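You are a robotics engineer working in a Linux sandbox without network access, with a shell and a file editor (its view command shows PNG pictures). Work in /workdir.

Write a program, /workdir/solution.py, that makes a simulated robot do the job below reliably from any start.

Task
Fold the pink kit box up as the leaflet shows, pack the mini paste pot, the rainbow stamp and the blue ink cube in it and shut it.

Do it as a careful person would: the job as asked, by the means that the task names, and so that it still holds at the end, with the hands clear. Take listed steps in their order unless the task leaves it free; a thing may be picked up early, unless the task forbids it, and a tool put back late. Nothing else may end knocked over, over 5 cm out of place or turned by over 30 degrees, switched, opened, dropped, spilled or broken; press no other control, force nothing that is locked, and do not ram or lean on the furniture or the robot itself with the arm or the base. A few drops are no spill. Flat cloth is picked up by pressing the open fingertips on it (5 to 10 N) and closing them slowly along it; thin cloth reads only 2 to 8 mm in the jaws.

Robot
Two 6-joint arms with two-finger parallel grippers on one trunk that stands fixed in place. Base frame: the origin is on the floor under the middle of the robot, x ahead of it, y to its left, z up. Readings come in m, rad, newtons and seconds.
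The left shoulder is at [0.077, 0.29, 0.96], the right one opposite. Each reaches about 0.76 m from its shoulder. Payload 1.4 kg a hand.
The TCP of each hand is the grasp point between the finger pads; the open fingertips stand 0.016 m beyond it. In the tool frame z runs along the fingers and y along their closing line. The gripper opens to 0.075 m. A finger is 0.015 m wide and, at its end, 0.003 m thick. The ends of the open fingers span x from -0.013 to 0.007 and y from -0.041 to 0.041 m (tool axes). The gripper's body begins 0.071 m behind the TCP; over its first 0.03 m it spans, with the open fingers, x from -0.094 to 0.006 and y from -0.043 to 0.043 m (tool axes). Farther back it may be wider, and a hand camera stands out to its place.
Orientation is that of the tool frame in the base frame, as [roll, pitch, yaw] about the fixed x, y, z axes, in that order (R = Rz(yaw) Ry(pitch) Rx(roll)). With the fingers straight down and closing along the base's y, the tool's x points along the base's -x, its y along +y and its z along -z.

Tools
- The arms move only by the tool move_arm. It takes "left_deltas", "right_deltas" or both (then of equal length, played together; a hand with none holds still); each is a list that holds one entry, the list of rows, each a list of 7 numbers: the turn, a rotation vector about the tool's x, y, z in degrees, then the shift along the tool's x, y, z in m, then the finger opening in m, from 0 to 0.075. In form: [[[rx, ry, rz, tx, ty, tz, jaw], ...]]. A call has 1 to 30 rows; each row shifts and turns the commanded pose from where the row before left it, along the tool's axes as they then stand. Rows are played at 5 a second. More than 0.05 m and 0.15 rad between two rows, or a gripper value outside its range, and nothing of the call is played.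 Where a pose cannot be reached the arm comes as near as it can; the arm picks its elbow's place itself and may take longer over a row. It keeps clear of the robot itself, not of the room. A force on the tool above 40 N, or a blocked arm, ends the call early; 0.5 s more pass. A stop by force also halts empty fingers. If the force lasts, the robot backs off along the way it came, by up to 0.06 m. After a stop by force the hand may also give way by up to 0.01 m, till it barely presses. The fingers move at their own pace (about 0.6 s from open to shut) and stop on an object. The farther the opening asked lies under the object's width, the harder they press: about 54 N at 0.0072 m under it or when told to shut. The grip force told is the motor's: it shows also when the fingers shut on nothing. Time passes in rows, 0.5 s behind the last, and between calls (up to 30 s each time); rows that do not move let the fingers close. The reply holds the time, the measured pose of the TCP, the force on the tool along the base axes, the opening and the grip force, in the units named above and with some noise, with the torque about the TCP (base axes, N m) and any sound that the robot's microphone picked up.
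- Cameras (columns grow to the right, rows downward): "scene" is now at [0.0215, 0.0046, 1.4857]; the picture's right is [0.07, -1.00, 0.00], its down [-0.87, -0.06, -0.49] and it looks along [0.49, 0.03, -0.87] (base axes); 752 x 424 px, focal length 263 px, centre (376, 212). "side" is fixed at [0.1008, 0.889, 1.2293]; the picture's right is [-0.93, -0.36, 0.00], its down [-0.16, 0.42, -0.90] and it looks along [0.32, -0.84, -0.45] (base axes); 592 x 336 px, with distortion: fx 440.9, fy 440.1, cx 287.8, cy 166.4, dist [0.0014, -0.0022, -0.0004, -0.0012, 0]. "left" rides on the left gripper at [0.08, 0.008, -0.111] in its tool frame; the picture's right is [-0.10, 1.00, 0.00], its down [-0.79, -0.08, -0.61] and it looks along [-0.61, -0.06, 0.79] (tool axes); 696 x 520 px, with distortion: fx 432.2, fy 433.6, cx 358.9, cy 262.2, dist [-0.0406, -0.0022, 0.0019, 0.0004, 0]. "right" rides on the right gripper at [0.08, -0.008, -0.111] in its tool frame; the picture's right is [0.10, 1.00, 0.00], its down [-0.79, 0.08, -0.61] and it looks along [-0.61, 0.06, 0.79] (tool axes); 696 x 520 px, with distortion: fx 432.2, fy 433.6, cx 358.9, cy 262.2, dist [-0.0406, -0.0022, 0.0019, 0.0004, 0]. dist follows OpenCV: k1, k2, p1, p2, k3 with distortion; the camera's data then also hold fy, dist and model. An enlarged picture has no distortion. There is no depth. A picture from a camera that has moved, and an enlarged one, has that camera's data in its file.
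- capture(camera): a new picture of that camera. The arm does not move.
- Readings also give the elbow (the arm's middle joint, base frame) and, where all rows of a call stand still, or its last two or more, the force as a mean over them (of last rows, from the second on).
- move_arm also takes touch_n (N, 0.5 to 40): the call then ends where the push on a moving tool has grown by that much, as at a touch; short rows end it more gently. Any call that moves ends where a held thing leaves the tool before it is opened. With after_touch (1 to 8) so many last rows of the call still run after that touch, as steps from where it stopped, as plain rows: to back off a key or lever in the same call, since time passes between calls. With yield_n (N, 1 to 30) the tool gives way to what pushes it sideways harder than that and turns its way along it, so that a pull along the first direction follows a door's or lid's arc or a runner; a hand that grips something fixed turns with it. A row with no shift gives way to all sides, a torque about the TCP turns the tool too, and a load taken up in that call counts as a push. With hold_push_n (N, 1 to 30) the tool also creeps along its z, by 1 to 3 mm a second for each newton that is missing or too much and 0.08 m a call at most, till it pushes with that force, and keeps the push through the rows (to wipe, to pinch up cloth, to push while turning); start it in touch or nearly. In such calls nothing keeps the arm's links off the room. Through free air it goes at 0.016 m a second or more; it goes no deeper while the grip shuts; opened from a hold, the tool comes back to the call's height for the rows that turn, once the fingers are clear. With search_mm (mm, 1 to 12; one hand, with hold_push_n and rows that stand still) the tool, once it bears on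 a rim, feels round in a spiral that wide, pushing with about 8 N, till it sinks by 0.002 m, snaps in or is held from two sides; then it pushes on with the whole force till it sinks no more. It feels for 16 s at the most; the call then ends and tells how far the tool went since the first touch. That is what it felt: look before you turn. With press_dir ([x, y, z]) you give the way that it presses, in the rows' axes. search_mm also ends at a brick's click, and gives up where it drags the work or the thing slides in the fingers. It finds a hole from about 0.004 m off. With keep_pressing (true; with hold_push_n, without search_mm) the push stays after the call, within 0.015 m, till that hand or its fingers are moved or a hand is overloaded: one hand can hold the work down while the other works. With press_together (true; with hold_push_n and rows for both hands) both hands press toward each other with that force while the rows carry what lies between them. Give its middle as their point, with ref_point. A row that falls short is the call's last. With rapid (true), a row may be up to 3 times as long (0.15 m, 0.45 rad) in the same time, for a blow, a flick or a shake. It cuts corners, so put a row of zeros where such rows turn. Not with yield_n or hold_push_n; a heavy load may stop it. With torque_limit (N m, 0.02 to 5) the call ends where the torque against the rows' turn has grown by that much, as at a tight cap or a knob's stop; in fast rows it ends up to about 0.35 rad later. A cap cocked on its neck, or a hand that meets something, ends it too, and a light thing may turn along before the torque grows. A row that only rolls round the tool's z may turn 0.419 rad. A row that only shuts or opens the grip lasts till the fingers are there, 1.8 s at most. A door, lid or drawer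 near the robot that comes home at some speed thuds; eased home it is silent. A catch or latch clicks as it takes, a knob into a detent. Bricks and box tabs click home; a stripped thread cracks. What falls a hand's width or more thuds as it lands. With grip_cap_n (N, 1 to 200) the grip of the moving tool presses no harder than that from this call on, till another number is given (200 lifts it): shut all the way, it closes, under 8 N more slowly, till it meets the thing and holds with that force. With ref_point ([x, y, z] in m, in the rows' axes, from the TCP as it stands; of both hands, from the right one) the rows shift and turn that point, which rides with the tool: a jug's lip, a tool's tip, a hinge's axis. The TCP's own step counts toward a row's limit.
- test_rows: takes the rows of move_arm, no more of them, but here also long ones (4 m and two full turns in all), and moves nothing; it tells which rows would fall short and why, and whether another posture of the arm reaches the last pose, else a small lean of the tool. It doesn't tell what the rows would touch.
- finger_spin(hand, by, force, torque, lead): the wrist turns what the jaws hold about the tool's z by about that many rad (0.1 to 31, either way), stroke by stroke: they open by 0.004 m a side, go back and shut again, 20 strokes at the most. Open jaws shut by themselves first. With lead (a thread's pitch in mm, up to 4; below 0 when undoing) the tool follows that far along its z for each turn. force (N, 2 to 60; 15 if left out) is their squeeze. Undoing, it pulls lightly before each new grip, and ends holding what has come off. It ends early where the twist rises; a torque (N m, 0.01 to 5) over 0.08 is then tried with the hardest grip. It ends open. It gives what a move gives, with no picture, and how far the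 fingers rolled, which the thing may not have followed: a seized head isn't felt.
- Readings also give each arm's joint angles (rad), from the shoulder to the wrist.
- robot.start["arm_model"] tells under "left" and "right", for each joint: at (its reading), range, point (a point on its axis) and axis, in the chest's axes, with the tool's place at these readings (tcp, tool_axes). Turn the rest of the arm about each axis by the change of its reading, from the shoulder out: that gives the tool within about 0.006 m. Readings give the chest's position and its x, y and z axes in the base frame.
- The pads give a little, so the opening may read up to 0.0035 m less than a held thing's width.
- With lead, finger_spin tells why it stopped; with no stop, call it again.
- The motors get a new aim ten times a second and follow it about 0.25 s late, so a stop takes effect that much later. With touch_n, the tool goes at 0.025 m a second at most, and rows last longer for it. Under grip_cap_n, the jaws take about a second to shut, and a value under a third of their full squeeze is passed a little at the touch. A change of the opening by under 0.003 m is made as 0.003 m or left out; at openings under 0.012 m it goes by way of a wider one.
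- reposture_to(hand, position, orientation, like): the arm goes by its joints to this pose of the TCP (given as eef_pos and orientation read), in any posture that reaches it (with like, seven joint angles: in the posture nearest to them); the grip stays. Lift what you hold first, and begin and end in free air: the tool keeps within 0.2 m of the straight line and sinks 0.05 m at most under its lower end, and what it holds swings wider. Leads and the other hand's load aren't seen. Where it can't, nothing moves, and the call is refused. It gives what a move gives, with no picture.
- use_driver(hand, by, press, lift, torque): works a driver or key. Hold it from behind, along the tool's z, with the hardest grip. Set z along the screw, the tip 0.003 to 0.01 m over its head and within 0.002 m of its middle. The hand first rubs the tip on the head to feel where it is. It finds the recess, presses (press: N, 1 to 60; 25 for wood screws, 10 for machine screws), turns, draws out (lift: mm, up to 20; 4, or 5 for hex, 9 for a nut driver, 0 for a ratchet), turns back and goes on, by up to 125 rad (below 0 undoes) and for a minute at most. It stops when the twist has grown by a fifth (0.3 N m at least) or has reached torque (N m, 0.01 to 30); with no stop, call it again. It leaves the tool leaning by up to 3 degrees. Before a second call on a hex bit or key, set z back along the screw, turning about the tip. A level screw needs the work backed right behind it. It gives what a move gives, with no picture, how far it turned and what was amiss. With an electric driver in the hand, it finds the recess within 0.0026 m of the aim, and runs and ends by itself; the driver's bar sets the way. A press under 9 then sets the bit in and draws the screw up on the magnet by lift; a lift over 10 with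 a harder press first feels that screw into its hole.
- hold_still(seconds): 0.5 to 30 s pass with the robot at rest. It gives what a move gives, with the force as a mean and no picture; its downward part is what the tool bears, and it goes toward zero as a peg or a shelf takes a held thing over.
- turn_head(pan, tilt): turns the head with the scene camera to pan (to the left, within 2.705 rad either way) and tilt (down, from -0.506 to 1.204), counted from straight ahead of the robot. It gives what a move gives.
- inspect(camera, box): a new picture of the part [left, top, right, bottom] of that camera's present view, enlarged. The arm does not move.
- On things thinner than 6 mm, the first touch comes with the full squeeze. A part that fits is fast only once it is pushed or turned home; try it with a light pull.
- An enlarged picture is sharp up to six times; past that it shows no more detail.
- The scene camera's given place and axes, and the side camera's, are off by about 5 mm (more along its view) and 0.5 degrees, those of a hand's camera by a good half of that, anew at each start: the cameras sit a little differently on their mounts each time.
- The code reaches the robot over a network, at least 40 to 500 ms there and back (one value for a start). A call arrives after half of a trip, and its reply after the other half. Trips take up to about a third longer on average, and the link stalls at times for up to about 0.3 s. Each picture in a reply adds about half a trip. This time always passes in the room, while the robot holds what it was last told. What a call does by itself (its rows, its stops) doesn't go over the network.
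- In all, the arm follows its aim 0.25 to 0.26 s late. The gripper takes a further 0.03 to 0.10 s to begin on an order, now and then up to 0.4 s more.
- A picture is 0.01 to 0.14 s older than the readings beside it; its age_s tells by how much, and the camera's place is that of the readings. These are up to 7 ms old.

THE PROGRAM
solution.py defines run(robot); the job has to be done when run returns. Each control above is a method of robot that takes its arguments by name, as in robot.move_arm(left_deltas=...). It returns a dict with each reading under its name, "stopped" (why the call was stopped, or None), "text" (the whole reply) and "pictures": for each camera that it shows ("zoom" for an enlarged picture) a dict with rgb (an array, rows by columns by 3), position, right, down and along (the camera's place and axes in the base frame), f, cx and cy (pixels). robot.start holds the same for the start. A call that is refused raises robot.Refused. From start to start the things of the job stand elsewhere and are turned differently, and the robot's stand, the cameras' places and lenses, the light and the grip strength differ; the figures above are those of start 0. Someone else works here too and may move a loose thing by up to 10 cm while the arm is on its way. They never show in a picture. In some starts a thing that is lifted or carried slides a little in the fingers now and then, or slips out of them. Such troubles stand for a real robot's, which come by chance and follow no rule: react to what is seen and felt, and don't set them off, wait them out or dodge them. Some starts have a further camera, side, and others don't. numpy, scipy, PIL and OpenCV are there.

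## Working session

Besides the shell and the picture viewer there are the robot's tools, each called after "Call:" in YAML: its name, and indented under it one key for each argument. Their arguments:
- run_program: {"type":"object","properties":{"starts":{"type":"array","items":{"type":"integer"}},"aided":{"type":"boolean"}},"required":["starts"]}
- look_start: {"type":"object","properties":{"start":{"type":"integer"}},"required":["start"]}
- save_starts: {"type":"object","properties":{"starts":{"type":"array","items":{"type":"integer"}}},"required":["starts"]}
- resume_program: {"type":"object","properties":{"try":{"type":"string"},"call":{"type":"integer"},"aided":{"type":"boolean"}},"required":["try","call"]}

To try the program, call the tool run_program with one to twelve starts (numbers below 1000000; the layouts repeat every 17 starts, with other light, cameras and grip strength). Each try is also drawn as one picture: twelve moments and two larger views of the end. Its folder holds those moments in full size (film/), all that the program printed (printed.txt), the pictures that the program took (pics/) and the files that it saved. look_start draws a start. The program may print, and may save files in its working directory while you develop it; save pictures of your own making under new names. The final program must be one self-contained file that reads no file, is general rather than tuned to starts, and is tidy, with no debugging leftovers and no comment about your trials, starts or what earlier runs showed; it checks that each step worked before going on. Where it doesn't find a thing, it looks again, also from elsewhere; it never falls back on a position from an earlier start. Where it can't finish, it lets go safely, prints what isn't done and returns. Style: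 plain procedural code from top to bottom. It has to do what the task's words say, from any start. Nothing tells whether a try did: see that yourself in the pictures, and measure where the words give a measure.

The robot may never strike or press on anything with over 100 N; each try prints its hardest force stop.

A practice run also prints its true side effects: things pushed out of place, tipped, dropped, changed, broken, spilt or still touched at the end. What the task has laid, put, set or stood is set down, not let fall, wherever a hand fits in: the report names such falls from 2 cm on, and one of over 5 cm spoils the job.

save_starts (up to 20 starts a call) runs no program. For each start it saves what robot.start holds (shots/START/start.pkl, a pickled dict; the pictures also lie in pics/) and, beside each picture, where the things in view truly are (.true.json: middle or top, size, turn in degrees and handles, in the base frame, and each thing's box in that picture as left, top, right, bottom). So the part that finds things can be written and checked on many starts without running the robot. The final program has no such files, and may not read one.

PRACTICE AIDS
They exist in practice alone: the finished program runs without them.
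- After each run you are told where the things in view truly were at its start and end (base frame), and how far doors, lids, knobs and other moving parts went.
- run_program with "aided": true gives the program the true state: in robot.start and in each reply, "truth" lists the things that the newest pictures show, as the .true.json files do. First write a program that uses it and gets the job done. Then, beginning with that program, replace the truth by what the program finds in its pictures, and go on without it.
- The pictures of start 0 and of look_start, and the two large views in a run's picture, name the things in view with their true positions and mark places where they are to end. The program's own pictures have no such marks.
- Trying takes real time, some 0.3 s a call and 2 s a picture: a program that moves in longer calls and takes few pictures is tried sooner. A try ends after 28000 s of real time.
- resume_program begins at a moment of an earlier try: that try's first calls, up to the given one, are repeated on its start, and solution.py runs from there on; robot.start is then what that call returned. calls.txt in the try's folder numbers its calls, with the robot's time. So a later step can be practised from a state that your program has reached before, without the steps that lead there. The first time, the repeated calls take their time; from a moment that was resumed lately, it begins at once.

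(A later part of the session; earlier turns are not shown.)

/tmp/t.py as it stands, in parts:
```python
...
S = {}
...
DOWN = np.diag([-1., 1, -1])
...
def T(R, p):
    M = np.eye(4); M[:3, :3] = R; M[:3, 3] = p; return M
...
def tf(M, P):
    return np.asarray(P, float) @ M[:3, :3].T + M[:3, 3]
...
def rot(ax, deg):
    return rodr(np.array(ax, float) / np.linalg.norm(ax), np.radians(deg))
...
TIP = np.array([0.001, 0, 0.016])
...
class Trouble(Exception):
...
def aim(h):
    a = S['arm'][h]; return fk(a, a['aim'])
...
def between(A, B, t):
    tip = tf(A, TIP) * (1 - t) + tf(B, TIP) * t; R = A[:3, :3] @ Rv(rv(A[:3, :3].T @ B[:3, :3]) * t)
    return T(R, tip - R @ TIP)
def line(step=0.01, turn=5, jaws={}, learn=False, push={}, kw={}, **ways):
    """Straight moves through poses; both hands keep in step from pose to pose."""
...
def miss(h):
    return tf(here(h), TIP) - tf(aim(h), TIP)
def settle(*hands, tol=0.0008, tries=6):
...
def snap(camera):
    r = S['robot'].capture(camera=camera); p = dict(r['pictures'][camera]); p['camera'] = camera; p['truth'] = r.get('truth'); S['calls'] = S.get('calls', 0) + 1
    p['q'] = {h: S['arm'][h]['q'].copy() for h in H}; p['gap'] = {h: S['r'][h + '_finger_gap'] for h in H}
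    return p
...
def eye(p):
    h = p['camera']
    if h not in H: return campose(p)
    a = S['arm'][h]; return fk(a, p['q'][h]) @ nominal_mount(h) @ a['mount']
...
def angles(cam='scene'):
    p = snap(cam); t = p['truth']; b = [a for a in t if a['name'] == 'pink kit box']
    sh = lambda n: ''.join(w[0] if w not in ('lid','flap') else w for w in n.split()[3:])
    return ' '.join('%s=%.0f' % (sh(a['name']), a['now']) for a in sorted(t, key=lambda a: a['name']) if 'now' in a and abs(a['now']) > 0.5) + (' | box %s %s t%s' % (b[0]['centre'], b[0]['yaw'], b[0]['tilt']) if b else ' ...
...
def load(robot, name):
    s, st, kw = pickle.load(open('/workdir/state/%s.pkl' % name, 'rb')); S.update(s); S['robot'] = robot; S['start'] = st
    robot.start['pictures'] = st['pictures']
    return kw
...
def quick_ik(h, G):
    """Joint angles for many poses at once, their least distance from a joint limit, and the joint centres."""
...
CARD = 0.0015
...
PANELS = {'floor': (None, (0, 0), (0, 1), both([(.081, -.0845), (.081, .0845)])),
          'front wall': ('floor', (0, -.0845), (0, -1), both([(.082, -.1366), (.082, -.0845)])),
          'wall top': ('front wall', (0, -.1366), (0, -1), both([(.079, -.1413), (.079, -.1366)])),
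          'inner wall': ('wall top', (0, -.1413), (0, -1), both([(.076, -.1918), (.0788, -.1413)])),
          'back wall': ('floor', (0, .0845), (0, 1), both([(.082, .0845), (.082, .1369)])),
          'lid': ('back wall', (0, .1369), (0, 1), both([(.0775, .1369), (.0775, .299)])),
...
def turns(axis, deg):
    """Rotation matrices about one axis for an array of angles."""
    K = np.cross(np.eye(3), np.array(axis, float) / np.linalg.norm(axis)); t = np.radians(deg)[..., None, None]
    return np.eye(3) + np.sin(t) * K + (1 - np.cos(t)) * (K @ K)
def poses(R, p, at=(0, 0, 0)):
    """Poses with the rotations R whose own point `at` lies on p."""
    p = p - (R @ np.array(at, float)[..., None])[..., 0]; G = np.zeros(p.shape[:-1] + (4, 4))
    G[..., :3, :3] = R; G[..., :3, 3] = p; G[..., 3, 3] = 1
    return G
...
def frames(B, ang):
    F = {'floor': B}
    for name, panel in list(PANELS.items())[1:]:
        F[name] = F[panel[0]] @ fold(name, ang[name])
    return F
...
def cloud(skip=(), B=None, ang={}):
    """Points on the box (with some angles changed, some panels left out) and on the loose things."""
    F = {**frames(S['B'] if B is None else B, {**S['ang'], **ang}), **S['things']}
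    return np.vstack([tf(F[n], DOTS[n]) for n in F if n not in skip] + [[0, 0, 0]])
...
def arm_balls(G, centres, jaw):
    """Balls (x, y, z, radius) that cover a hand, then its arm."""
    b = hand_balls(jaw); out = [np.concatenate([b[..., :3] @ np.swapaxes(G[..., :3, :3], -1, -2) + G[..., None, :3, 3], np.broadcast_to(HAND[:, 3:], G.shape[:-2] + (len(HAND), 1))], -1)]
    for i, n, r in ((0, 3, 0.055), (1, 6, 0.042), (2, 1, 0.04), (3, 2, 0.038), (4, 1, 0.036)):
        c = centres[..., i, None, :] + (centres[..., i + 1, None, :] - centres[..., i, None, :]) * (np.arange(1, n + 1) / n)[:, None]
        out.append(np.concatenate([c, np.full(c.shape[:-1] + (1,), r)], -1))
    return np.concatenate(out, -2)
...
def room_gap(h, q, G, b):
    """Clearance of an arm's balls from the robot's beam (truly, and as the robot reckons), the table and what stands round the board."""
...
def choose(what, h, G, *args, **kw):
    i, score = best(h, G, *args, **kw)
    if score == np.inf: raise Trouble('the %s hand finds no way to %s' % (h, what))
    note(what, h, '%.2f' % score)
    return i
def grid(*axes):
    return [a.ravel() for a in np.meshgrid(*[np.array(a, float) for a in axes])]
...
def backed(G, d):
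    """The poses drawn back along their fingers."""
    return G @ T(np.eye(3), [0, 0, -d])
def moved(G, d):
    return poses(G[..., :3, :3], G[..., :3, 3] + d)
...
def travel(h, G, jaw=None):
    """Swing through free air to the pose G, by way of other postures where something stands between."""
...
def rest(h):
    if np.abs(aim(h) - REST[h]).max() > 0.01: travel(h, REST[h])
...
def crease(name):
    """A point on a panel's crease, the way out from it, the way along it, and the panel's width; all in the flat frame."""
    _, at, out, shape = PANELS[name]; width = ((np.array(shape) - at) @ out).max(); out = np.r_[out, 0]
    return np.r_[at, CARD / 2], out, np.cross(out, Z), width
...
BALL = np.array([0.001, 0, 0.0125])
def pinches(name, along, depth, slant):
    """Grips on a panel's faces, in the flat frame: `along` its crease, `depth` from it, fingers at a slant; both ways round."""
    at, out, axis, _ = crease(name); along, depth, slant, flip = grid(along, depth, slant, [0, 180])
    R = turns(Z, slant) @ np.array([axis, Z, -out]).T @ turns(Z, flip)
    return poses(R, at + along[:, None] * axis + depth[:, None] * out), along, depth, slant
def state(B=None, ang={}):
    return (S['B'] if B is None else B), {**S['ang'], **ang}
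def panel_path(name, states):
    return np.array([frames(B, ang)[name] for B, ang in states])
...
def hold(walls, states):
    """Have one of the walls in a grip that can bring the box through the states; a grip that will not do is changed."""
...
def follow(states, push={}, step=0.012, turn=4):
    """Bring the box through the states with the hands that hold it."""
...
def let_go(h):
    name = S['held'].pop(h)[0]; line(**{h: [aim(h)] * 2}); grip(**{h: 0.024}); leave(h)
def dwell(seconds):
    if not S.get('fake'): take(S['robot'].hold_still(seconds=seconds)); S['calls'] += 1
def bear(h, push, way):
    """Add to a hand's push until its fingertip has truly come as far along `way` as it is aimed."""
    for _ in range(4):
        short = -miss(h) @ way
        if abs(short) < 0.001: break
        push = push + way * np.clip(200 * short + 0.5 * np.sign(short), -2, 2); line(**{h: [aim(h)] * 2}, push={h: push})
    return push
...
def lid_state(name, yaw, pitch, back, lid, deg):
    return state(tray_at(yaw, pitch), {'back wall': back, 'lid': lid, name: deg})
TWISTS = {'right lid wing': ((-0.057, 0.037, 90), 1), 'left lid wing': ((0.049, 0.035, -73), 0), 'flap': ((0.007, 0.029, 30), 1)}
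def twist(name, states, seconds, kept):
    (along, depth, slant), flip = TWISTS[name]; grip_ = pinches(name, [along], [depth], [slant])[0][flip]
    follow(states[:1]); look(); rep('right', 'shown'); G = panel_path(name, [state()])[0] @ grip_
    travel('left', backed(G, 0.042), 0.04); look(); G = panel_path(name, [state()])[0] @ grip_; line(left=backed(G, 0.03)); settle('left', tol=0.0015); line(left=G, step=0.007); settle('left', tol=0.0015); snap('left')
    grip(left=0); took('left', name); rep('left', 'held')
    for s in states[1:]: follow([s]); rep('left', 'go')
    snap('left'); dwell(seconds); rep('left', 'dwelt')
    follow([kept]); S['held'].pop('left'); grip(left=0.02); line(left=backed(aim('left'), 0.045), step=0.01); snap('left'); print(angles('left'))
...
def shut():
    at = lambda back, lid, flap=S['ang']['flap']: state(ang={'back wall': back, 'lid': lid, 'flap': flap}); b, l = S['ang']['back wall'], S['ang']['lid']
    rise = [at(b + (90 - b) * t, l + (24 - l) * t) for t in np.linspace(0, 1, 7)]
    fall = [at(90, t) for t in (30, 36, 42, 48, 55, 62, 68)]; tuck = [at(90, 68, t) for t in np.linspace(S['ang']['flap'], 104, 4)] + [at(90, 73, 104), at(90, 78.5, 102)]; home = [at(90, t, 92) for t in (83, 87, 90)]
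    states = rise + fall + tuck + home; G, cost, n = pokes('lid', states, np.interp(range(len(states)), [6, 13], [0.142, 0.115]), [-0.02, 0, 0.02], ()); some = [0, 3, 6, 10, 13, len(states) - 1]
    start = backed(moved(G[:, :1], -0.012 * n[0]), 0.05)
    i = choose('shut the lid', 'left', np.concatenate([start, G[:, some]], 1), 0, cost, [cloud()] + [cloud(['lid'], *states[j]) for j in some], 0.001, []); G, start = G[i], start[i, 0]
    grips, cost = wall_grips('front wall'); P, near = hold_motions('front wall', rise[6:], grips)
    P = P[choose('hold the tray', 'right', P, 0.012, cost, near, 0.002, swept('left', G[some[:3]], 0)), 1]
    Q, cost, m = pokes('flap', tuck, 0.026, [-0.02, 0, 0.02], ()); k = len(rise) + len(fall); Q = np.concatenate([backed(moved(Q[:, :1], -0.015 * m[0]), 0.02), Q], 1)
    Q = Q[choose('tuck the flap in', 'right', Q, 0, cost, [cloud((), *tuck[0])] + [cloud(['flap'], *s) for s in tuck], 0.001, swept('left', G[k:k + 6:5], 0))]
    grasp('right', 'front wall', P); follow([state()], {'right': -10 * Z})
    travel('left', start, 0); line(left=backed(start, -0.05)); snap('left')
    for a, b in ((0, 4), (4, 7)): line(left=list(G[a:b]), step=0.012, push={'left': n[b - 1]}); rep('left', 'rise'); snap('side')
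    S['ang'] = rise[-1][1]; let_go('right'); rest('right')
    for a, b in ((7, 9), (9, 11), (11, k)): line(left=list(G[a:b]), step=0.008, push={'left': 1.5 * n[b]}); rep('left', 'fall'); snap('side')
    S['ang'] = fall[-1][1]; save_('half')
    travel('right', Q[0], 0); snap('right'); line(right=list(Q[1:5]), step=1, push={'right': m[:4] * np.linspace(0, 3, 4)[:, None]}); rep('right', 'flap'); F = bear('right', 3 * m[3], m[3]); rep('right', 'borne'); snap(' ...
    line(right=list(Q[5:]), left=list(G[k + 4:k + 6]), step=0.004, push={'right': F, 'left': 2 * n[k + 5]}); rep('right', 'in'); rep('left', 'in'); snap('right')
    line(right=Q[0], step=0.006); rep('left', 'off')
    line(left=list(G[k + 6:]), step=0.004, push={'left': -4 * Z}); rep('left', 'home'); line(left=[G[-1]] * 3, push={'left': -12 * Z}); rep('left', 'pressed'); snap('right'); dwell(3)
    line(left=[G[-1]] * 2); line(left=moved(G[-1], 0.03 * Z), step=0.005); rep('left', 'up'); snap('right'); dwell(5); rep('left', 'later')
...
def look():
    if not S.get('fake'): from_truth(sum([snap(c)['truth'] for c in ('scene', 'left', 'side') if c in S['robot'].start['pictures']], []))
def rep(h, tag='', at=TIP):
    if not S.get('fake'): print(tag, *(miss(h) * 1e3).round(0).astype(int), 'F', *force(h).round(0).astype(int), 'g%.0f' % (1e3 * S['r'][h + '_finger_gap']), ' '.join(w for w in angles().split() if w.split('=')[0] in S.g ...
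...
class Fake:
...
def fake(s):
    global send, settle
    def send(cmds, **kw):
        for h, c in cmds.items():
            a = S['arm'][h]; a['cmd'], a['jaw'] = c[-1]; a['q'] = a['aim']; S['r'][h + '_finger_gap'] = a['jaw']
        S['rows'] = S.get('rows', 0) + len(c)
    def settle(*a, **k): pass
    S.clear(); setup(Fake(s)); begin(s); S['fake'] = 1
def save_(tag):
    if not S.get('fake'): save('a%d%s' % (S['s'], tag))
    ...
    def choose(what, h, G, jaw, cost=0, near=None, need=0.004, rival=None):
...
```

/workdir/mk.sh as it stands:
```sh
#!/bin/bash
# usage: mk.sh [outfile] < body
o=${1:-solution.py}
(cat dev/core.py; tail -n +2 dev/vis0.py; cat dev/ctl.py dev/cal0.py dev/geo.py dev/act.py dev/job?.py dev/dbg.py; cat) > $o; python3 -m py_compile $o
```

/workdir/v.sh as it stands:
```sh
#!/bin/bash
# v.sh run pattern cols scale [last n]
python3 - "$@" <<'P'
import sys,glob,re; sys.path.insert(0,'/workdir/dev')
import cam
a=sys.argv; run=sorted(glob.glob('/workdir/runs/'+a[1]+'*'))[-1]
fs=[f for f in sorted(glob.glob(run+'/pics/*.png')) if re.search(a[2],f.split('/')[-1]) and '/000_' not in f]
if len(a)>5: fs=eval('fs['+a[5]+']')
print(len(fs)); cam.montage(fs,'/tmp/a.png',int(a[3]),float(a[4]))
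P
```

Call:
resume_program:
  try: "048_start5"
  call: 578
  aided: true

```text
start 5: the program ran to its end; ended at 1177 s after 65 calls; force stops 0; side effects: kit box lid is still touched; kit box does not stay where it was left; picture: runs/049_start5/film.png
truly, at the start (base frame, m): pink kit box middle [0.432, 0.108, 0.739], turned 0.0 degrees; mini paste pot middle [0.266, -0.178, 0.749], turned -130.0 degrees; pink kit box inside top [0.432, 0.11, 0.74], turned 0.0 degrees; rainbow stamp middle [0.534, -0.234, 0.749], turned 17.0 degrees; blue ink cube middle [0.327, -0.089, 0.748], turned 0.0 degrees; pink kit box left side middle [0.325, 0.108, 0.739], turned to -0.0 degrees (shut 90.0, open 0.0); pink kit box left back ear middle [0.324, 0.218, 0.739], turned to 0.0 degrees (shut 90.0, open 0.0); pink kit box left front ear middle [0.325, -0.004, 0.739], turned to -0.0 degrees (shut 90.0, open 0.0); black project board middle [0.437, 0.12, 0.734], turned -90.0 degrees; pink kit box back wall middle [0.431, 0.219, 0.739], turned to -0.0 degrees (shut 90.0, open 0.0); pink kit box front wall middle [0.432, -0.002, 0.739], turned to -0.0 degrees (shut 90.0, open 0.0); pink kit box inner wall middle [0.432, -0.059, 0.739], turned to -0.0 degrees (shut 90.0, open 0.0); pink kit box left lid wing middle [0.332, 0.329, 0.739], turned to 0.0 degrees (shut 90.0, open 0.0); pink kit box wall top middle [0.432, -0.031, 0.739], turned to -0.0 degrees (shut 90.0, open 0.0); pink kit box right side middle [0.539, 0.109, 0.739], turned to -0.0 degrees (shut 90.0, open 0.0); pink kit box lid middle [0.431, 0.326, 0.739], turned to 0.0 degrees (shut 90.0, open 0.0)
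truly, at the end (base frame, m): pink kit box middle [0.395, 0.013, 0.769], turned 4.0 degrees; mini paste pot middle [0.266, -0.178, 0.749], turned -130.0 degrees; pink kit box inside top [0.395, 0.013, 0.77], turned 4.0 degrees; rainbow stamp middle [0.534, -0.234, 0.749], turned 17.0 degrees; blue ink cube middle [0.315, -0.257, 0.748], turned 29.0 degrees; pink kit box lid middle [0.396, 0.003, 0.889], turned to 36.5 degrees (shut 90.0, open 0.0); pink kit box lid flap middle [0.402, -0.088, 0.927], turned to 42.3 degrees (shut 90.0, open 0.0); pink kit box wall top middle [0.402, -0.083, 0.788], turned to 86.6 degrees (shut 90.0, open 0.0); pink kit box right lid wing middle [0.476, -0.006, 0.874], turned to 85.5 degrees (shut 90.0, open 0.0); pink kit box left lid wing middle [0.316, -0.016, 0.874], turned to 78.3 degrees (shut 90.0, open 0.0); pink kit box inner wall middle [0.401, -0.071, 0.765], turned to 92.6 degrees (shut 90.0, open 0.0); pink kit box front wall middle [0.401, -0.076, 0.763], turned to 89.5 degrees (shut 90.0, open 0.0); pink kit box left front ear middle [0.349, -0.077, 0.764], turned to 89.6 degrees (shut 90.0, open 0.0); pink kit box left side middle [0.315, -0.002, 0.793], turned to 88.7 degrees (shut 90.0, open 0.0); pink kit box back wall middle [0.391, 0.081, 0.823], turned to 91.2 degrees (shut 90.0, open 0.0); pink kit box left back ear middle [0.334, 0.062, 0.818], turned to 121.5 degrees (shut 90.0, open 0.0)
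truly, parts that move: pink kit box left side turns from 90 (shut) to 0 (open) degrees: -0 at the start, -0 to 91.3 on the way, 88.7 at the end; pink kit box left back ear turns from 90 (shut) to 0 (open) degrees: 0 at the start, 0 to 121.6 on the way, 121.5 at the end; pink kit box left front ear turns from 90 (shut) to 0 (open) degrees: -0 at the start, -0 to 89.6 on the way, 89.6 at the end; pink kit box back wall turns from 90 (shut) to 0 (open) degrees: -0 at the start, -0 to 91.4 on the way, 91.2 at the end; pink kit box front wall turns from 90 (shut) to 0 (open) degrees: -0 at the start, -0 to 90 on the way, 89.5 at the end; pink kit box inner wall turns from 90 (shut) to 0 (open) degrees: -0 at the start, -0 to 92.6 on the way, 92.6 at the end; pink kit box left lid wing turns from 90 (shut) to 0 (open) degrees: 0 at the start, 0 to 151.7 on the way, 78.3 at the end; pink kit box wall top turns from 90 (shut) to 0 (open) degrees: -0 at the start, -0 to 88.3 on the way, 86.6 at the end
draw back right 0.00
shut the lid left 2.21
hold the tray right 0.12
tuck the flap in right 2.04
rise -1 -2 0 F 0 -1 0 g0 llidw=88 lid=11 lidflap=61 rlidw=86
rise -2 0 -1 F 0 -1 0 g0 bw=90 llidw=88 lid=23 lidflap=61 rlidw=86
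draw back right 0.52
fall -1 -1 0 F 0 0 0 g0 bw=90 llidw=88 lid=36 lidflap=61 rlidw=86
fall 1 -9 30 F 2 -3 -8 g0 bw=91 llidw=88 lid=36 lidflap=61 rlidw=86
fall 5 -33 79 F 3 -2 -17 g0 bw=91 llidw=87 lid=36 lidflap=61 rlidw=86
saved a5half at call 614
flap -1 4 3 F 0 1 0 g0 llidw=78 lid=37 lidflap=93 rlidw=86
borne 0 1 -2 F 0 -3 1 g0 llidw=78 lid=37 lidflap=94 rlidw=86
in 0 -6 -1 F 1 1 0 g0 bw=91 llidw=78 lid=37 lidflap=65 rlidw=86
in 8 -43 97 F 4 -1 -20 g0 bw=91 llidw=78 lid=37 lidflap=65 rlidw=86
off 9 -43 97 F 4 -1 -20 g0 bw=91 llidw=78 lid=37 lidflap=27 rlidw=86
home 10 -46 114 F 5 -3 -25 g0 bw=91 llidw=78 lid=37 lidflap=24 rlidw=86
pressed 9 -46 110 F 6 -3 -32 g0 bw=91 llidw=78 lid=37 lidflap=23 rlidw=86
up 14 -37 91 F 3 -2 -17 g0 bw=91 llidw=78 lid=36 lidflap=42 rlidw=86
later 16 -36 91 F 3 -2 -16 g0 bw=91 llidw=78 lid=36 lidflap=42 rlidw=86
```

```bash
cd /workdir; ./v.sh 049 'side|right' 3 0.7 '2:11'
```

```text
9
```

View /tmp/a.png

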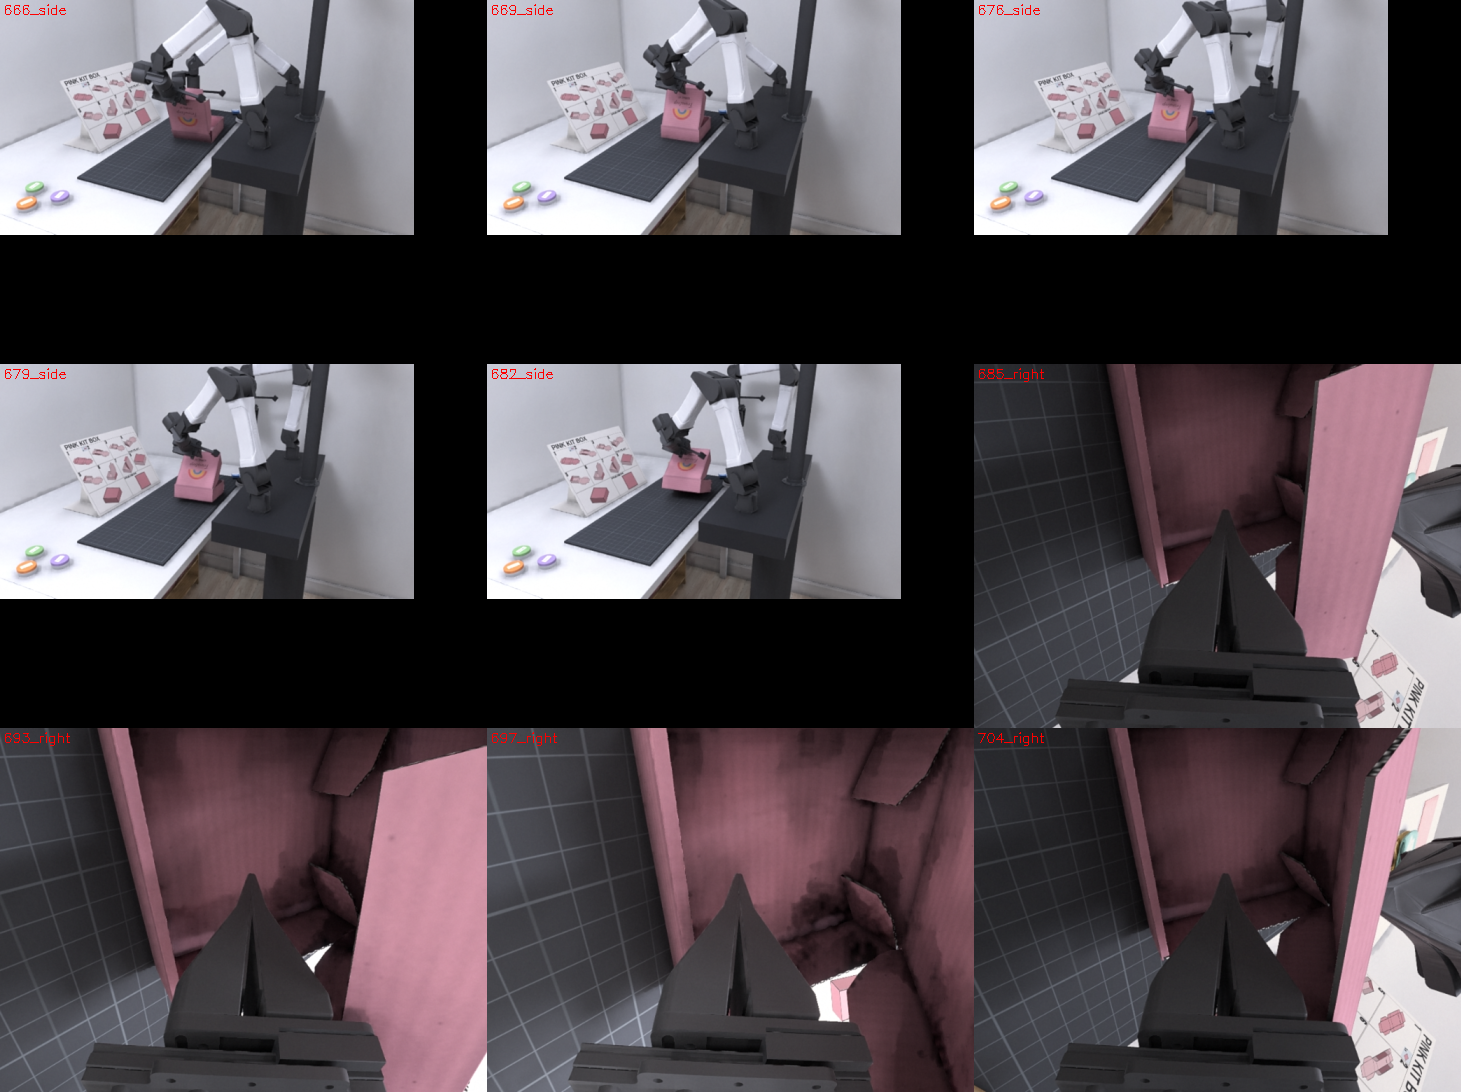

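```bash
cd /workdir
sed -i "s/((-0.057, 0.037, 90), 1), 'left lid wing': ((0.049, 0.035, -73), 0)/((-0.062, 0.038, 90), 1), 'left lid wing': ((0.059, 0.039, -78), 0)/" dev/job4.py
python3 - <<'E'
s=open('/workdir/dev/job4.py').read()
s=s.replace("rep('left', 'fall'); snap('side')","rep('left', 'fall'); jam()")
s+='''def jam():
    if np.linalg.norm(miss('left')) > 0.012: raise Trouble('jam')
'''
open('/workdir/dev/job4.py','w').write(s)
E
cat > /tmp/body.txt <<'E'
def body():
    n='left lid wing'; twist(n,[lid_state(n,25,15,24,6,88),lid_state(n,25,0,53,14,166)],8,lid_state(n,25,0,26,8,93)); S['ang'].update({'back wall':23,'lid':6})
    n='right lid wing'; twist(n,[lid_state(n,27,15,24,6,86),lid_state(n,29,0,45,28,166)],8,lid_state(n,27,0,26,12,93)); S['ang'].update({'back wall':22,'lid':10})
    rest('left'); look(); save_('w5'); n='flap'
    twist(n,[lid_state(n,25,27,S['ang']['back wall']+2,S['ang']['lid']+1,S['ang'][n]),lid_state(n,15,0,30,8,70),lid_state(n,5,0,25,8,115)],2,lid_state(n,5,0,22,8,60))
    rest('left'); let_go('right'); look(); hold(['left side'],[state(ang={'left side':86})]); h=list(S['held'])[0]; follow([state(ang={'left side':85})],{h:-10*Z}); follow([state(ang={'left side':89})]); let_go(h); rest(h); look(); print(angles()); save_('w6')
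    shut()
E
(cat /tmp/body.txt; echo "offline('a5w3'); angles=lambda *a:''; snap=lambda *a:0; guard(body); print(S['rows'])") | ./mk.sh /tmp/t.py; time python3 /tmp/t.py 2>&1| cut -c1-150 | tail -9;  (cat /tmp/body.txt; echo "def run(robot):
    load(robot, 'a5w3'); S['show'] = 'ls llidw rlidw bw lid lidflap'; guard(body)") | ./mk.sh
```

```text
draw back right 0.00
hold 0.0 left left side
draw back left 0.00

shut the lid left 1.95
hold the tray right 0.12
tuck the flap in right 2.04
draw back right 0.50
518
real	0m2.581s
user	0m2.301s
sys	0m0.278s
```

Call:
resume_program:
  try: "048_start5"
  call: 546
  aided: true

```text
start 5: the program ran to its end; ended at 1282 s after 161 calls; force stops 0; side effects: kit box lid is still touched; picture: runs/050_start5/film.png
truly, at the start (base frame, m): pink kit box middle [0.432, 0.108, 0.739], turned 0.0 degrees; mini paste pot middle [0.266, -0.178, 0.749], turned -130.0 degrees; pink kit box inside top [0.432, 0.11, 0.74], turned 0.0 degrees; rainbow stamp middle [0.534, -0.234, 0.749], turned 17.0 degrees; blue ink cube middle [0.327, -0.089, 0.748], turned 0.0 degrees; pink kit box left side middle [0.325, 0.108, 0.739], turned to -0.0 degrees (shut 90.0, open 0.0); pink kit box left back ear middle [0.324, 0.218, 0.739], turned to 0.0 degrees (shut 90.0, open 0.0); pink kit box left front ear middle [0.325, -0.004, 0.739], turned to -0.0 degrees (shut 90.0, open 0.0); black project board middle [0.437, 0.12, 0.734], turned -90.0 degrees; pink kit box back wall middle [0.431, 0.219, 0.739], turned to -0.0 degrees (shut 90.0, open 0.0); pink kit box front wall middle [0.432, -0.002, 0.739], turned to -0.0 degrees (shut 90.0, open 0.0); pink kit box inner wall middle [0.432, -0.059, 0.739], turned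 to -0.0 degrees (shut 90.0, open 0.0); pink kit box left lid wing middle [0.332, 0.329, 0.739], turned to 0.0 degrees (shut 90.0, open 0.0); pink kit box wall top middle [0.432, -0.031, 0.739], turned to -0.0 degrees (shut 90.0, open 0.0); pink kit box right side middle [0.539, 0.109, 0.739], turned to -0.0 degrees (shut 90.0, open 0.0); pink kit box lid middle [0.431, 0.326, 0.739], turned to 0.0 degrees (shut 90.0, open 0.0)
truly, at the end (base frame, m): pink kit box middle [0.378, 0.043, 0.739], turned 5.0 degrees; mini paste pot middle [0.266, -0.178, 0.749], turned -130.0 degrees; rainbow stamp middle [0.534, -0.234, 0.749], turned 17.0 degrees; blue ink cube middle [0.315, -0.257, 0.748], turned 29.0 degrees; pink kit box lid middle [0.377, 0.051, 0.807], turned to 81.4 degrees (shut 90.0, open 0.0); pink kit box lid flap middle [0.385, -0.047, 0.833], turned to -14.9 degrees (shut 90.0, open 0.0); pink kit box wall top middle [0.385, -0.039, 0.791], turned to 87.1 degrees (shut 90.0, open 0.0); pink kit box inner wall middle [0.384, -0.036, 0.766], turned to 92.1 degrees (shut 90.0, open 0.0); pink kit box front wall middle [0.385, -0.041, 0.765], turned to 89.5 degrees (shut 90.0, open 0.0); pink kit box right lid wing middle [0.454, 0.05, 0.788], turned to 92.8 degrees (shut 90.0, open 0.0); pink kit box left lid wing middle [0.301, 0.037, 0.788], turned to 93.2 degrees (shut 90.0, open 0.0); pink kit box right side middle [0.459, 0.05, 0.765], turned to 89.6 degrees (shut 90.0, open 0.0); pink kit box left side middle [0.298, 0.036, 0.765], turned to 91.4 degrees (shut 90.0, open 0.0); pink kit box back wall middle [0.37, 0.129, 0.765], turned to 87.0 degrees (shut 90.0, open 0.0); pink kit box left back ear middle [0.318, 0.121, 0.764], turned to 89.6 degrees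 (shut 90.0, open 0.0); black project board middle [0.437, 0.12, 0.734], turned -90.0 degrees
truly, parts that move: pink kit box left side turns from 90 (shut) to 0 (open) degrees: -0 at the start, -0 to 91.4 on the way, 91.4 at the end; pink kit box left back ear turns from 90 (shut) to 0 (open) degrees: 0 at the start, 0 to 93.8 on the way, 89.6 at the end; pink kit box left front ear turns from 90 (shut) to 0 (open) degrees: -0 at the start, -0 to 89.6 on the way, 89.6 at the end; pink kit box back wall turns from 90 (shut) to 0 (open) degrees: -0 at the start, -0 to 90.5 on the way, 87 at the end; pink kit box front wall turns from 90 (shut) to 0 (open) degrees: -0 at the start, -0 to 90 on the way, 89.5 at the end; pink kit box inner wall turns from 90 (shut) to 0 (open) degrees: -0 at the start, -0 to 92.7 on the way, 92.1 at the end; pink kit box left lid wing turns from 90 (shut) to 0 (open) degrees: 0 at the start, 0 to 161.4 on the way, 93.2 at the end; pink kit box wall top turns from 90 (shut) to 0 (open) degrees: -0 at the start, -0 to 88.3 on the way, 87.1 at the end
g6 bw=24 ls=91 lidflap=-8
held 0 0 0 F -1 1 3 g1 llidw=88 ls=91 lid=6 lidflap=-8 rlidw=86
go -1 0 0 F 1 0 2 g1 llidw=161 ls=91 lid=15 lidflap=-18 rlidw=86
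dwelt -1 0 0 F 1 0 2 g1 bw=50 llidw=161 ls=91 lid=15 lidflap=-18 rlidw=86
fw=90 iw=92 lfe=90 llidw=93 ls=91 lid=6 lidflap=-8 rfe=90 rs=89 wt=88 | box [0.381, 0.03, 0.739] 25.0 t0
shown 6 -8 -2 F -1 1 2 g6 llidw=93 ls=91 lid=5 lidflap=-8 rlidw=86
held 0 0 0 F -3 4 6 g1 llidw=93 ls=91 lid=5 lidflap=-8 rlidw=85
go 10 -1 3 F -1 0 1 g1 bw=50 llidw=93 ls=91 lid=18 lidflap=-24 rlidw=159
dwelt 10 -1 3 F -1 0 1 g1 llidw=93 ls=91 lid=18 lidflap=-24 rlidw=159
fw=90 iw=92 lfe=90 ls=91 lid=6 lidflap=-11 rfe=90 rlidw=93 rs=89 wt=88 | box [0.379, 0.03, 0.741] 27.0 t1
saved a5w5 at call 603
shown 0 -2 -1 F 0 0 1 g6 bw=21 ls=91 lid=6 lidflap=-11
held 0 0 0 F -9 7 8 g1 llidw=93 ls=91 lid=6 lidflap=-12 rlidw=93
go 2 -1 0 F 0 0 0 g1 llidw=93 ls=91 lid=11 lidflap=69 rlidw=93
go 1 -2 1 F 0 1 -1 g1 bw=24 llidw=93 ls=91 lid=9 lidflap=114 rlidw=93
dwelt 1 -2 1 F 0 1 -1 g1 bw=24 llidw=93 ls=91 lid=9 lidflap=114 rlidw=93
fw=90 iw=93 llidw=93 ls=91 lid=6 lidflap=61 rbe=94 rlidw=93 rs=89 wt=88 | box [0.38, 0.029, 0.739] 5.0 t0
draw back right 0.00
hold 0.0 left left side
draw back left 0.00
bw=20 fw=90 iw=92 lbe=94 llidw=93 ls=91 lid=6 lidflap=61 rlidw=93 wt=88 | box [0.381, 0.03, 0.739] 5.0 t0
saved a5w6 at call 653
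shut the lid left 2.39
hold the tray right 0.12
tuck the flap in right 2.06
rise 0 -2 0 F 0 0 0 g0 llidw=93 ls=91 lid=12 lidflap=61 rlidw=93
rise -2 0 -2 F 0 -1 0 g0 bw=90 llidw=93 ls=91 lid=23 lidflap=61 rlidw=93
draw back right 0.54
fall 0 -1 -2 F 0 -1 -1 g0 bw=90 llidw=93 ls=91 lid=36 lidflap=61 rlidw=93
fall -1 0 -2 F 0 -1 -1 g0 bw=90 llidw=93 ls=91 lid=48 lidflap=61 rlidw=93
fall -1 1 -3 F 0 0 -1 g0 bw=90 llidw=93 ls=91 lid=69 lidflap=61 rlidw=93
saved a5half at call 678
flap -4 5 1 F 0 1 1 g0 bw=87 llidw=93 ls=91 lid=76 lidflap=69 rlidw=93
borne -4 -1 -5 F 1 -3 1 g0 bw=87 llidw=93 ls=91 lid=76 lidflap=69 rlidw=93
in -2 -5 -2 F 0 0 0 g0 bw=90 llidw=93 ls=91 lid=83 lidflap=65 rlidw=93
in -4 5 -9 F 0 -1 -1 g0 bw=90 llidw=93 ls=91 lid=83 lidflap=65 rlidw=93
off -4 4 -9 F 1 -1 0 g0 bw=90 llidw=93 ls=91 lid=83 lidflap=65 rlidw=93
home -2 2 1 F 1 -2 -5 g0 bw=90 llidw=93 ls=91 lid=89 lidflap=5 rlidw=93
pressed -2 3 -2 F 0 -1 -12 g0 bw=90 llidw=93 ls=91 lid=89 lidflap=-14 rlidw=93
up 1 1 -3 F 0 -1 0 g0 bw=87 llidw=93 ls=91 lid=82 lidflap=-15 rlidw=93
later 0 0 -2 F 0 0 0 g0 bw=87 llidw=93 ls=91 lid=81 lidflap=-15 rlidw=93
```

```bash
cd /workdir
cat > /tmp/body.txt <<'E'
def body():
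    at = lambda lid, flap: state(ang={'back wall': 89, 'lid': lid, 'flap': flap}); A=aim('left'); R=A[:3,:3]
    def on_lid(lid): return poses(R, tf(frames(*at(lid,61))['lid'], [0,.1369+.115,CARD/2-.0043]), BALL)
    line(left=on_lid(62), push={'left':-1*Z}); rep('left','raised')
    states=[at(62,t) for t in np.linspace(61,106,6)]; F=panel_path('flap',states); tip=(F@[0,.3422,CARD/2,1])[:,:3]; B=S['B']
    lean,slant,flip=grid([14,20],[-20,-10,0,10,20],[0,180]); Rr=B[:3,:3]@turns(X,lean)@turns(Y,slant)@turns(Z,flip)@DOWN
    c=np.c_[0*lean+.001,.0045*np.sign(Rr[:,:,1]@B[:3,1]),0*lean+.003]
    G=poses(Rr[:,None],tip[None],c[:,None]); end=poses(Rr,np.tile(tf(B,[0,-.0765,.0605]),(len(Rr),1)),BALL)
    G=np.concatenate([moved(G[:,:1],-.025*B[:3,1]+.02*Z),moved(G[:,:1],-.012*B[:3,1]),G,end[:,None]],1)
    i=choose('tuck','right',G,0,np.abs(slant)/20+lean/40,[cloud((),*states[0])]*2+[cloud(['flap'],*s) for s in states+states[-1:]],0.001); G=G[i]; print(lean[i],slant[i])
    S['ang']=states[0][1]; travel('right',G[0],0); line(right=G[1]); settle('right',tol=.0015); snap('right'); y=B[:3,1]
    for k,f in ((2,.5),(4,1.5),(6,2.5)): line(right=list(G[k:k+2]),step=.004,push={'right':f*y}); rep('right','flap'); snap('right')
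    line(left=[on_lid(67),on_lid(72)],right=[between(G[7],G[8],.5),G[8]],step=.004,push={'right':2.5*y,'left':-2*Z}); rep('right','end'); F=bear('right',2.5*y,y); rep('right','borne'); snap('right')
    line(left=[on_lid(76),on_lid(80)],step=.003,push={'left':-4*Z}); rep('left','in'); snap('right')
    line(right=moved(aim('right'),-.03*y+.01*Z),step=.005); rep('left','off')
    line(left=[on_lid(85),on_lid(90)],step=.003,push={'left':-5*Z}); rep('left','home'); line(left=[aim('left')]*3,push={'left':-12*Z}); rep('left','pressed'); dwell(3); snap('right')
    line(left=[aim('left')]*2); line(left=moved(aim('left'),.05*Z),step=.005); rep('left','up'); snap('right'); dwell(10); rep('left','later'); rest('right'); rest('left')
E
(cat /tmp/body.txt; echo "offline('a5half'); angles=lambda *a:''; snap=lambda *a:0; spy2(); guard(body); print(S['rows'])") | ./mk.sh /tmp/t.py; time python3 /tmp/t.py 2>&1| cut -c1-150 | tail -9;  (cat /tmp/body.txt; echo "def run(robot):
    load(robot, 'a5half'); S['show'] = 'bw lid lidflap'; guard(body)") | ./mk.sh; python3 -c "
import pickle; s=pickle.load(open('/workdir/state/a5half.pkl','rb'))[0]; print(s['calls'], s.get('fake'))"
```

```text
tuck right 1.09
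  dir [-0.02  0.24 -0.97] x [-1.   -0.09  0.  ]
14.0 0.0
101
678 None
real	0m1.556s
user	0m0.927s
sys	0m0.191s
```

Call:
resume_program:
  try: "050_start5"
  call: 678
  aided: true

```text
start 5: the program ran to its end; ended at 1300 s after 39 calls; force stops 0; side effects: none; picture: runs/051_start5/film.png
truly, at the start (base frame, m): pink kit box middle [0.432, 0.108, 0.739], turned 0.0 degrees; mini paste pot middle [0.266, -0.178, 0.749], turned -130.0 degrees; pink kit box inside top [0.432, 0.11, 0.74], turned 0.0 degrees; rainbow stamp middle [0.534, -0.234, 0.749], turned 17.0 degrees; blue ink cube middle [0.327, -0.089, 0.748], turned 0.0 degrees; pink kit box left side middle [0.325, 0.108, 0.739], turned to -0.0 degrees (shut 90.0, open 0.0); pink kit box left back ear middle [0.324, 0.218, 0.739], turned to 0.0 degrees (shut 90.0, open 0.0); pink kit box left front ear middle [0.325, -0.004, 0.739], turned to -0.0 degrees (shut 90.0, open 0.0); black project board middle [0.437, 0.12, 0.734], turned -90.0 degrees; pink kit box back wall middle [0.431, 0.219, 0.739], turned to -0.0 degrees (shut 90.0, open 0.0); pink kit box front wall middle [0.432, -0.002, 0.739], turned to -0.0 degrees (shut 90.0, open 0.0); pink kit box inner wall middle [0.432, -0.059, 0.739], turned to -0.0 degrees (shut 90.0, open 0.0); pink kit box left lid wing middle [0.332, 0.329, 0.739], turned to 0.0 degrees (shut 90.0, open 0.0); pink kit box wall top middle [0.432, -0.031, 0.739], turned to -0.0 degrees (shut 90.0, open 0.0); pink kit box right side middle [0.539, 0.109, 0.739], turned to -0.0 degrees (shut 90.0, open 0.0); pink kit box lid middle [0.431, 0.326, 0.739], turned to 0.0 degrees (shut 90.0, open 0.0)
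truly, at the end (base frame, m): pink kit box middle [0.381, 0.029, 0.739], turned 5.0 degrees; mini paste pot middle [0.266, -0.178, 0.749], turned -130.0 degrees; pink kit box inside top [0.38, 0.031, 0.74], turned 5.0 degrees; rainbow stamp middle [0.534, -0.234, 0.749], turned 17.0 degrees; blue ink cube middle [0.315, -0.257, 0.748], turned 29.0 degrees; pink kit box wall top middle [0.388, -0.053, 0.791], turned to 87.1 degrees (shut 90.0, open 0.0); pink kit box front wall middle [0.388, -0.055, 0.765], turned to 89.5 degrees (shut 90.0, open 0.0); pink kit box inner wall middle [0.388, -0.05, 0.766], turned to 92.1 degrees (shut 90.0, open 0.0); pink kit box lid flap middle [0.388, -0.047, 0.763], turned to 86.6 degrees (shut 90.0, open 0.0); red ribbon reel middle [0.55, -0.37, 0.739], turned -90.0 degrees; pink kit box right front ear middle [0.44, -0.048, 0.765], turned to 89.6 degrees (shut 90.0, open 0.0); pink kit box left side middle [0.301, 0.022, 0.765], turned to 91.4 degrees (shut 90.0, open 0.0); pink kit box left lid wing middle [0.304, 0.024, 0.767], turned to 93.2 degrees (shut 90.0, open 0.0); pink kit box left back ear middle [0.321, 0.106, 0.764], turned to 90.4 degrees (shut 90.0, open 0.0); shut purple tin middle [0.55, 0.63, 0.74], turned -78.0 degrees; pink kit box back wall middle [0.373, 0.114, 0.765], turned to 88.7 degrees (shut 90.0, open 0.0)
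truly, parts that move: pink kit box left side turns from 90 (shut) to 0 (open) degrees: -0 at the start, -0 to 91.4 on the way, 91.4 at the end; pink kit box left back ear turns from 90 (shut) to 0 (open) degrees: 0 at the start, 0 to 93.8 on the way, 90.4 at the end; pink kit box left front ear turns from 90 (shut) to 0 (open) degrees: -0 at the start, -0 to -0 on the way, -0 at the end; pink kit box back wall turns from 90 (shut) to 0 (open) degrees: -0 at the start, -0 to 90.5 on the way, 88.7 at the end; pink kit box front wall turns from 90 (shut) to 0 (open) degrees: -0 at the start, -0 to 90 on the way, 89.5 at the end; pink kit box inner wall turns from 90 (shut) to 0 (open) degrees: -0 at the start, -0 to 92.7 on the way, 92.1 at the end; pink kit box left lid wing turns from 90 (shut) to 0 (open) degrees: 0 at the start, 0 to 161.4 on the way, 93.2 at the end; pink kit box wall top turns from 90 (shut) to 0 (open) degrees: -0 at the start, -0 to 88.3 on the way, 87.1 at the end
raised -3 3 -8 F 0 -1 -1 g0 bw=90 lid=63 lidflap=61
tuck right 1.09
14.0 0.0
flap 0 -3 -2 F 0 1 0 g0 bw=90 lid=63 lidflap=73
flap 0 0 -1 F 0 1 1 g0 bw=90 lid=62 lidflap=93
flap 0 4 0 F 0 1 2 g0 bw=90 lid=62 lidflap=115
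end -1 2 -2 F 0 2 1 g0 bw=90 lid=72 lidflap=107
borne 1 1 -2 F -1 1 0 g0 bw=90 lid=73 lidflap=107
in -4 10 -13 F 0 -2 -3 g0 bw=88 lid=88 lidflap=99
off -5 10 -14 F 0 -1 -2 g0 bw=88 lid=88 lidflap=91
home -6 6 -7 F 0 0 -3 g0 bw=90 lid=92 lidflap=89
pressed -6 7 -9 F 0 0 -10 g0 bw=90 lid=92 lidflap=89
up -2 0 -3 F 1 0 0 g0 bw=89 lid=94 lidflap=87
later -1 -1 -2 F 1 0 0 g0 bw=89 lid=94 lidflap=87
```

```bash
cd /workdir; grep -c HEARD runs/051_start5/printed.txt; ./v.sh 051 'right' 4 0.5
```

```text
0
8
```

View /tmp/a.png

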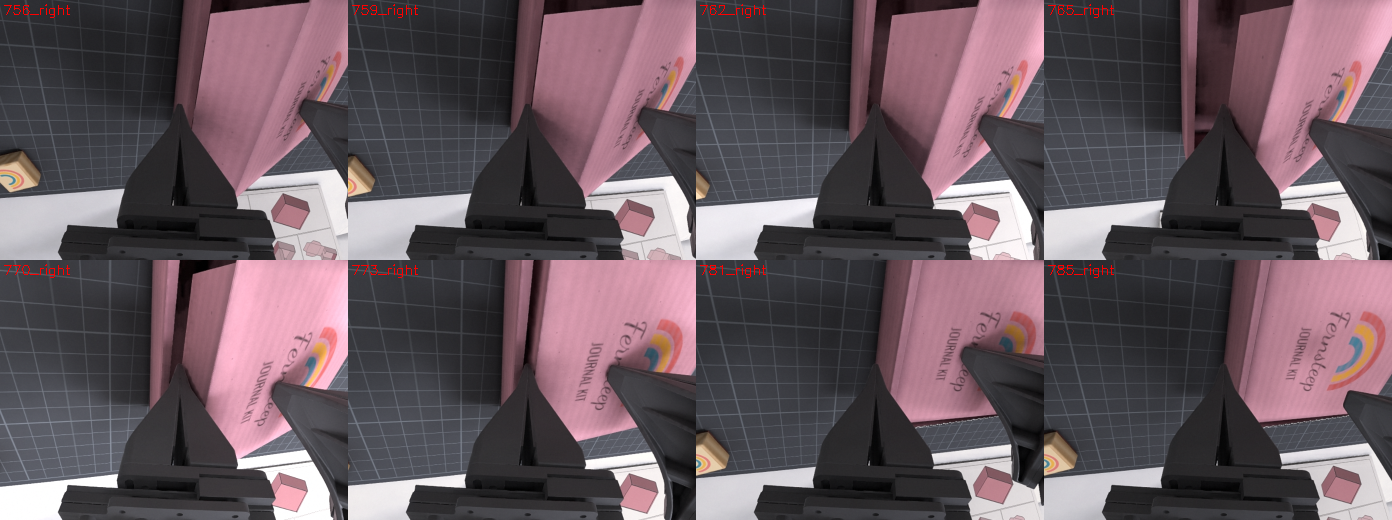

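View /workdir/runs/051_start5/film.png

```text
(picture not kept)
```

```bash
cd /workdir; cp /tmp/body.txt dev/shoehorn_body.txt
cat > /tmp/opt2.txt <<'E'
fake(5); S['board']=T(np.eye(3),[.42,.1,.738]); S['things']={}
import sys
def es(f,lo,hi,n=40,gen=25,seed=0):
    rng=np.random.default_rng(seed); lo,hi=np.array(lo,float),np.array(hi,float)
    P=rng.uniform(size=(n*6,len(lo)))
    for g in range(gen):
        c=np.array([f(lo+p*(hi-lo)) for p in P]); k=np.argsort(c)[:n//4]; E=P[k]; bestp=E[0]
        P=np.vstack([E[:3],np.clip(E[rng.integers(len(E),size=n)]+0.7*(E[rng.integers(len(E),size=n)]-E[rng.integers(len(E),size=n)])+0.015*rng.normal(size=(n,len(lo))),0,1)])
    return lo+bestp*(hi-lo)
def st_(yaw,roll,near,far,x=.39,y=.05):
    B=T(rot(Z,yaw)@rot(Y,-roll),[x,y,0]); ang={**S['ang'],'left side':near,'right side':far}; F=frames(B,ang)
    low=min(tf(F[n],np.c_[PANELS[n][3],np.zeros(len(PANELS[n][3]))])[:,2].min() for n in ('floor','left lid wing','right lid wing','left side','right side'))
    return moved(B,(.738-low)*Z),ang
def gside(name,y,sl,flip):
    s=crease(name)[2][1]; G=pinches(name,[y*s],[.036],[sl*s])[0][flip]; return G
for n in ('left side','right side'): assert -gside(n,.02,30,0)[1,2]*1>0 or 1
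def ev(h,name,grip,sts,first=False):
    G=panel_path(name,sts)@grip; G=np.concatenate([backed(G[:1],.04),G]) if first else G
    q,room,c=quick_ik(h,G); b=arm_balls(G,c,.02); fx=room_gap(h,q,G,b).min()
    return room.min()-max(0,np.abs(np.diff(q,axis=0)).max()-1.5),fx,b,q,G
E
(cat /tmp/opt2.txt; cat <<'E'
print([ (-gside(n,.02,30,0)[:3,2]).round(2) for n in ('left side','right side')],[gside(n,.02,30,0)[:3,3].round(3) for n in ('left side','right side')])
E
) | ./mk.sh /tmp/t.py; python3 /tmp/t.py
```

```text
[array([-0.87, -0.5 , -0.  ]), array([ 0.87, -0.5 , -0.  ])] [array([-0.117,  0.02 ,  0.001]), array([0.117, 0.02 , 0.001])]
```

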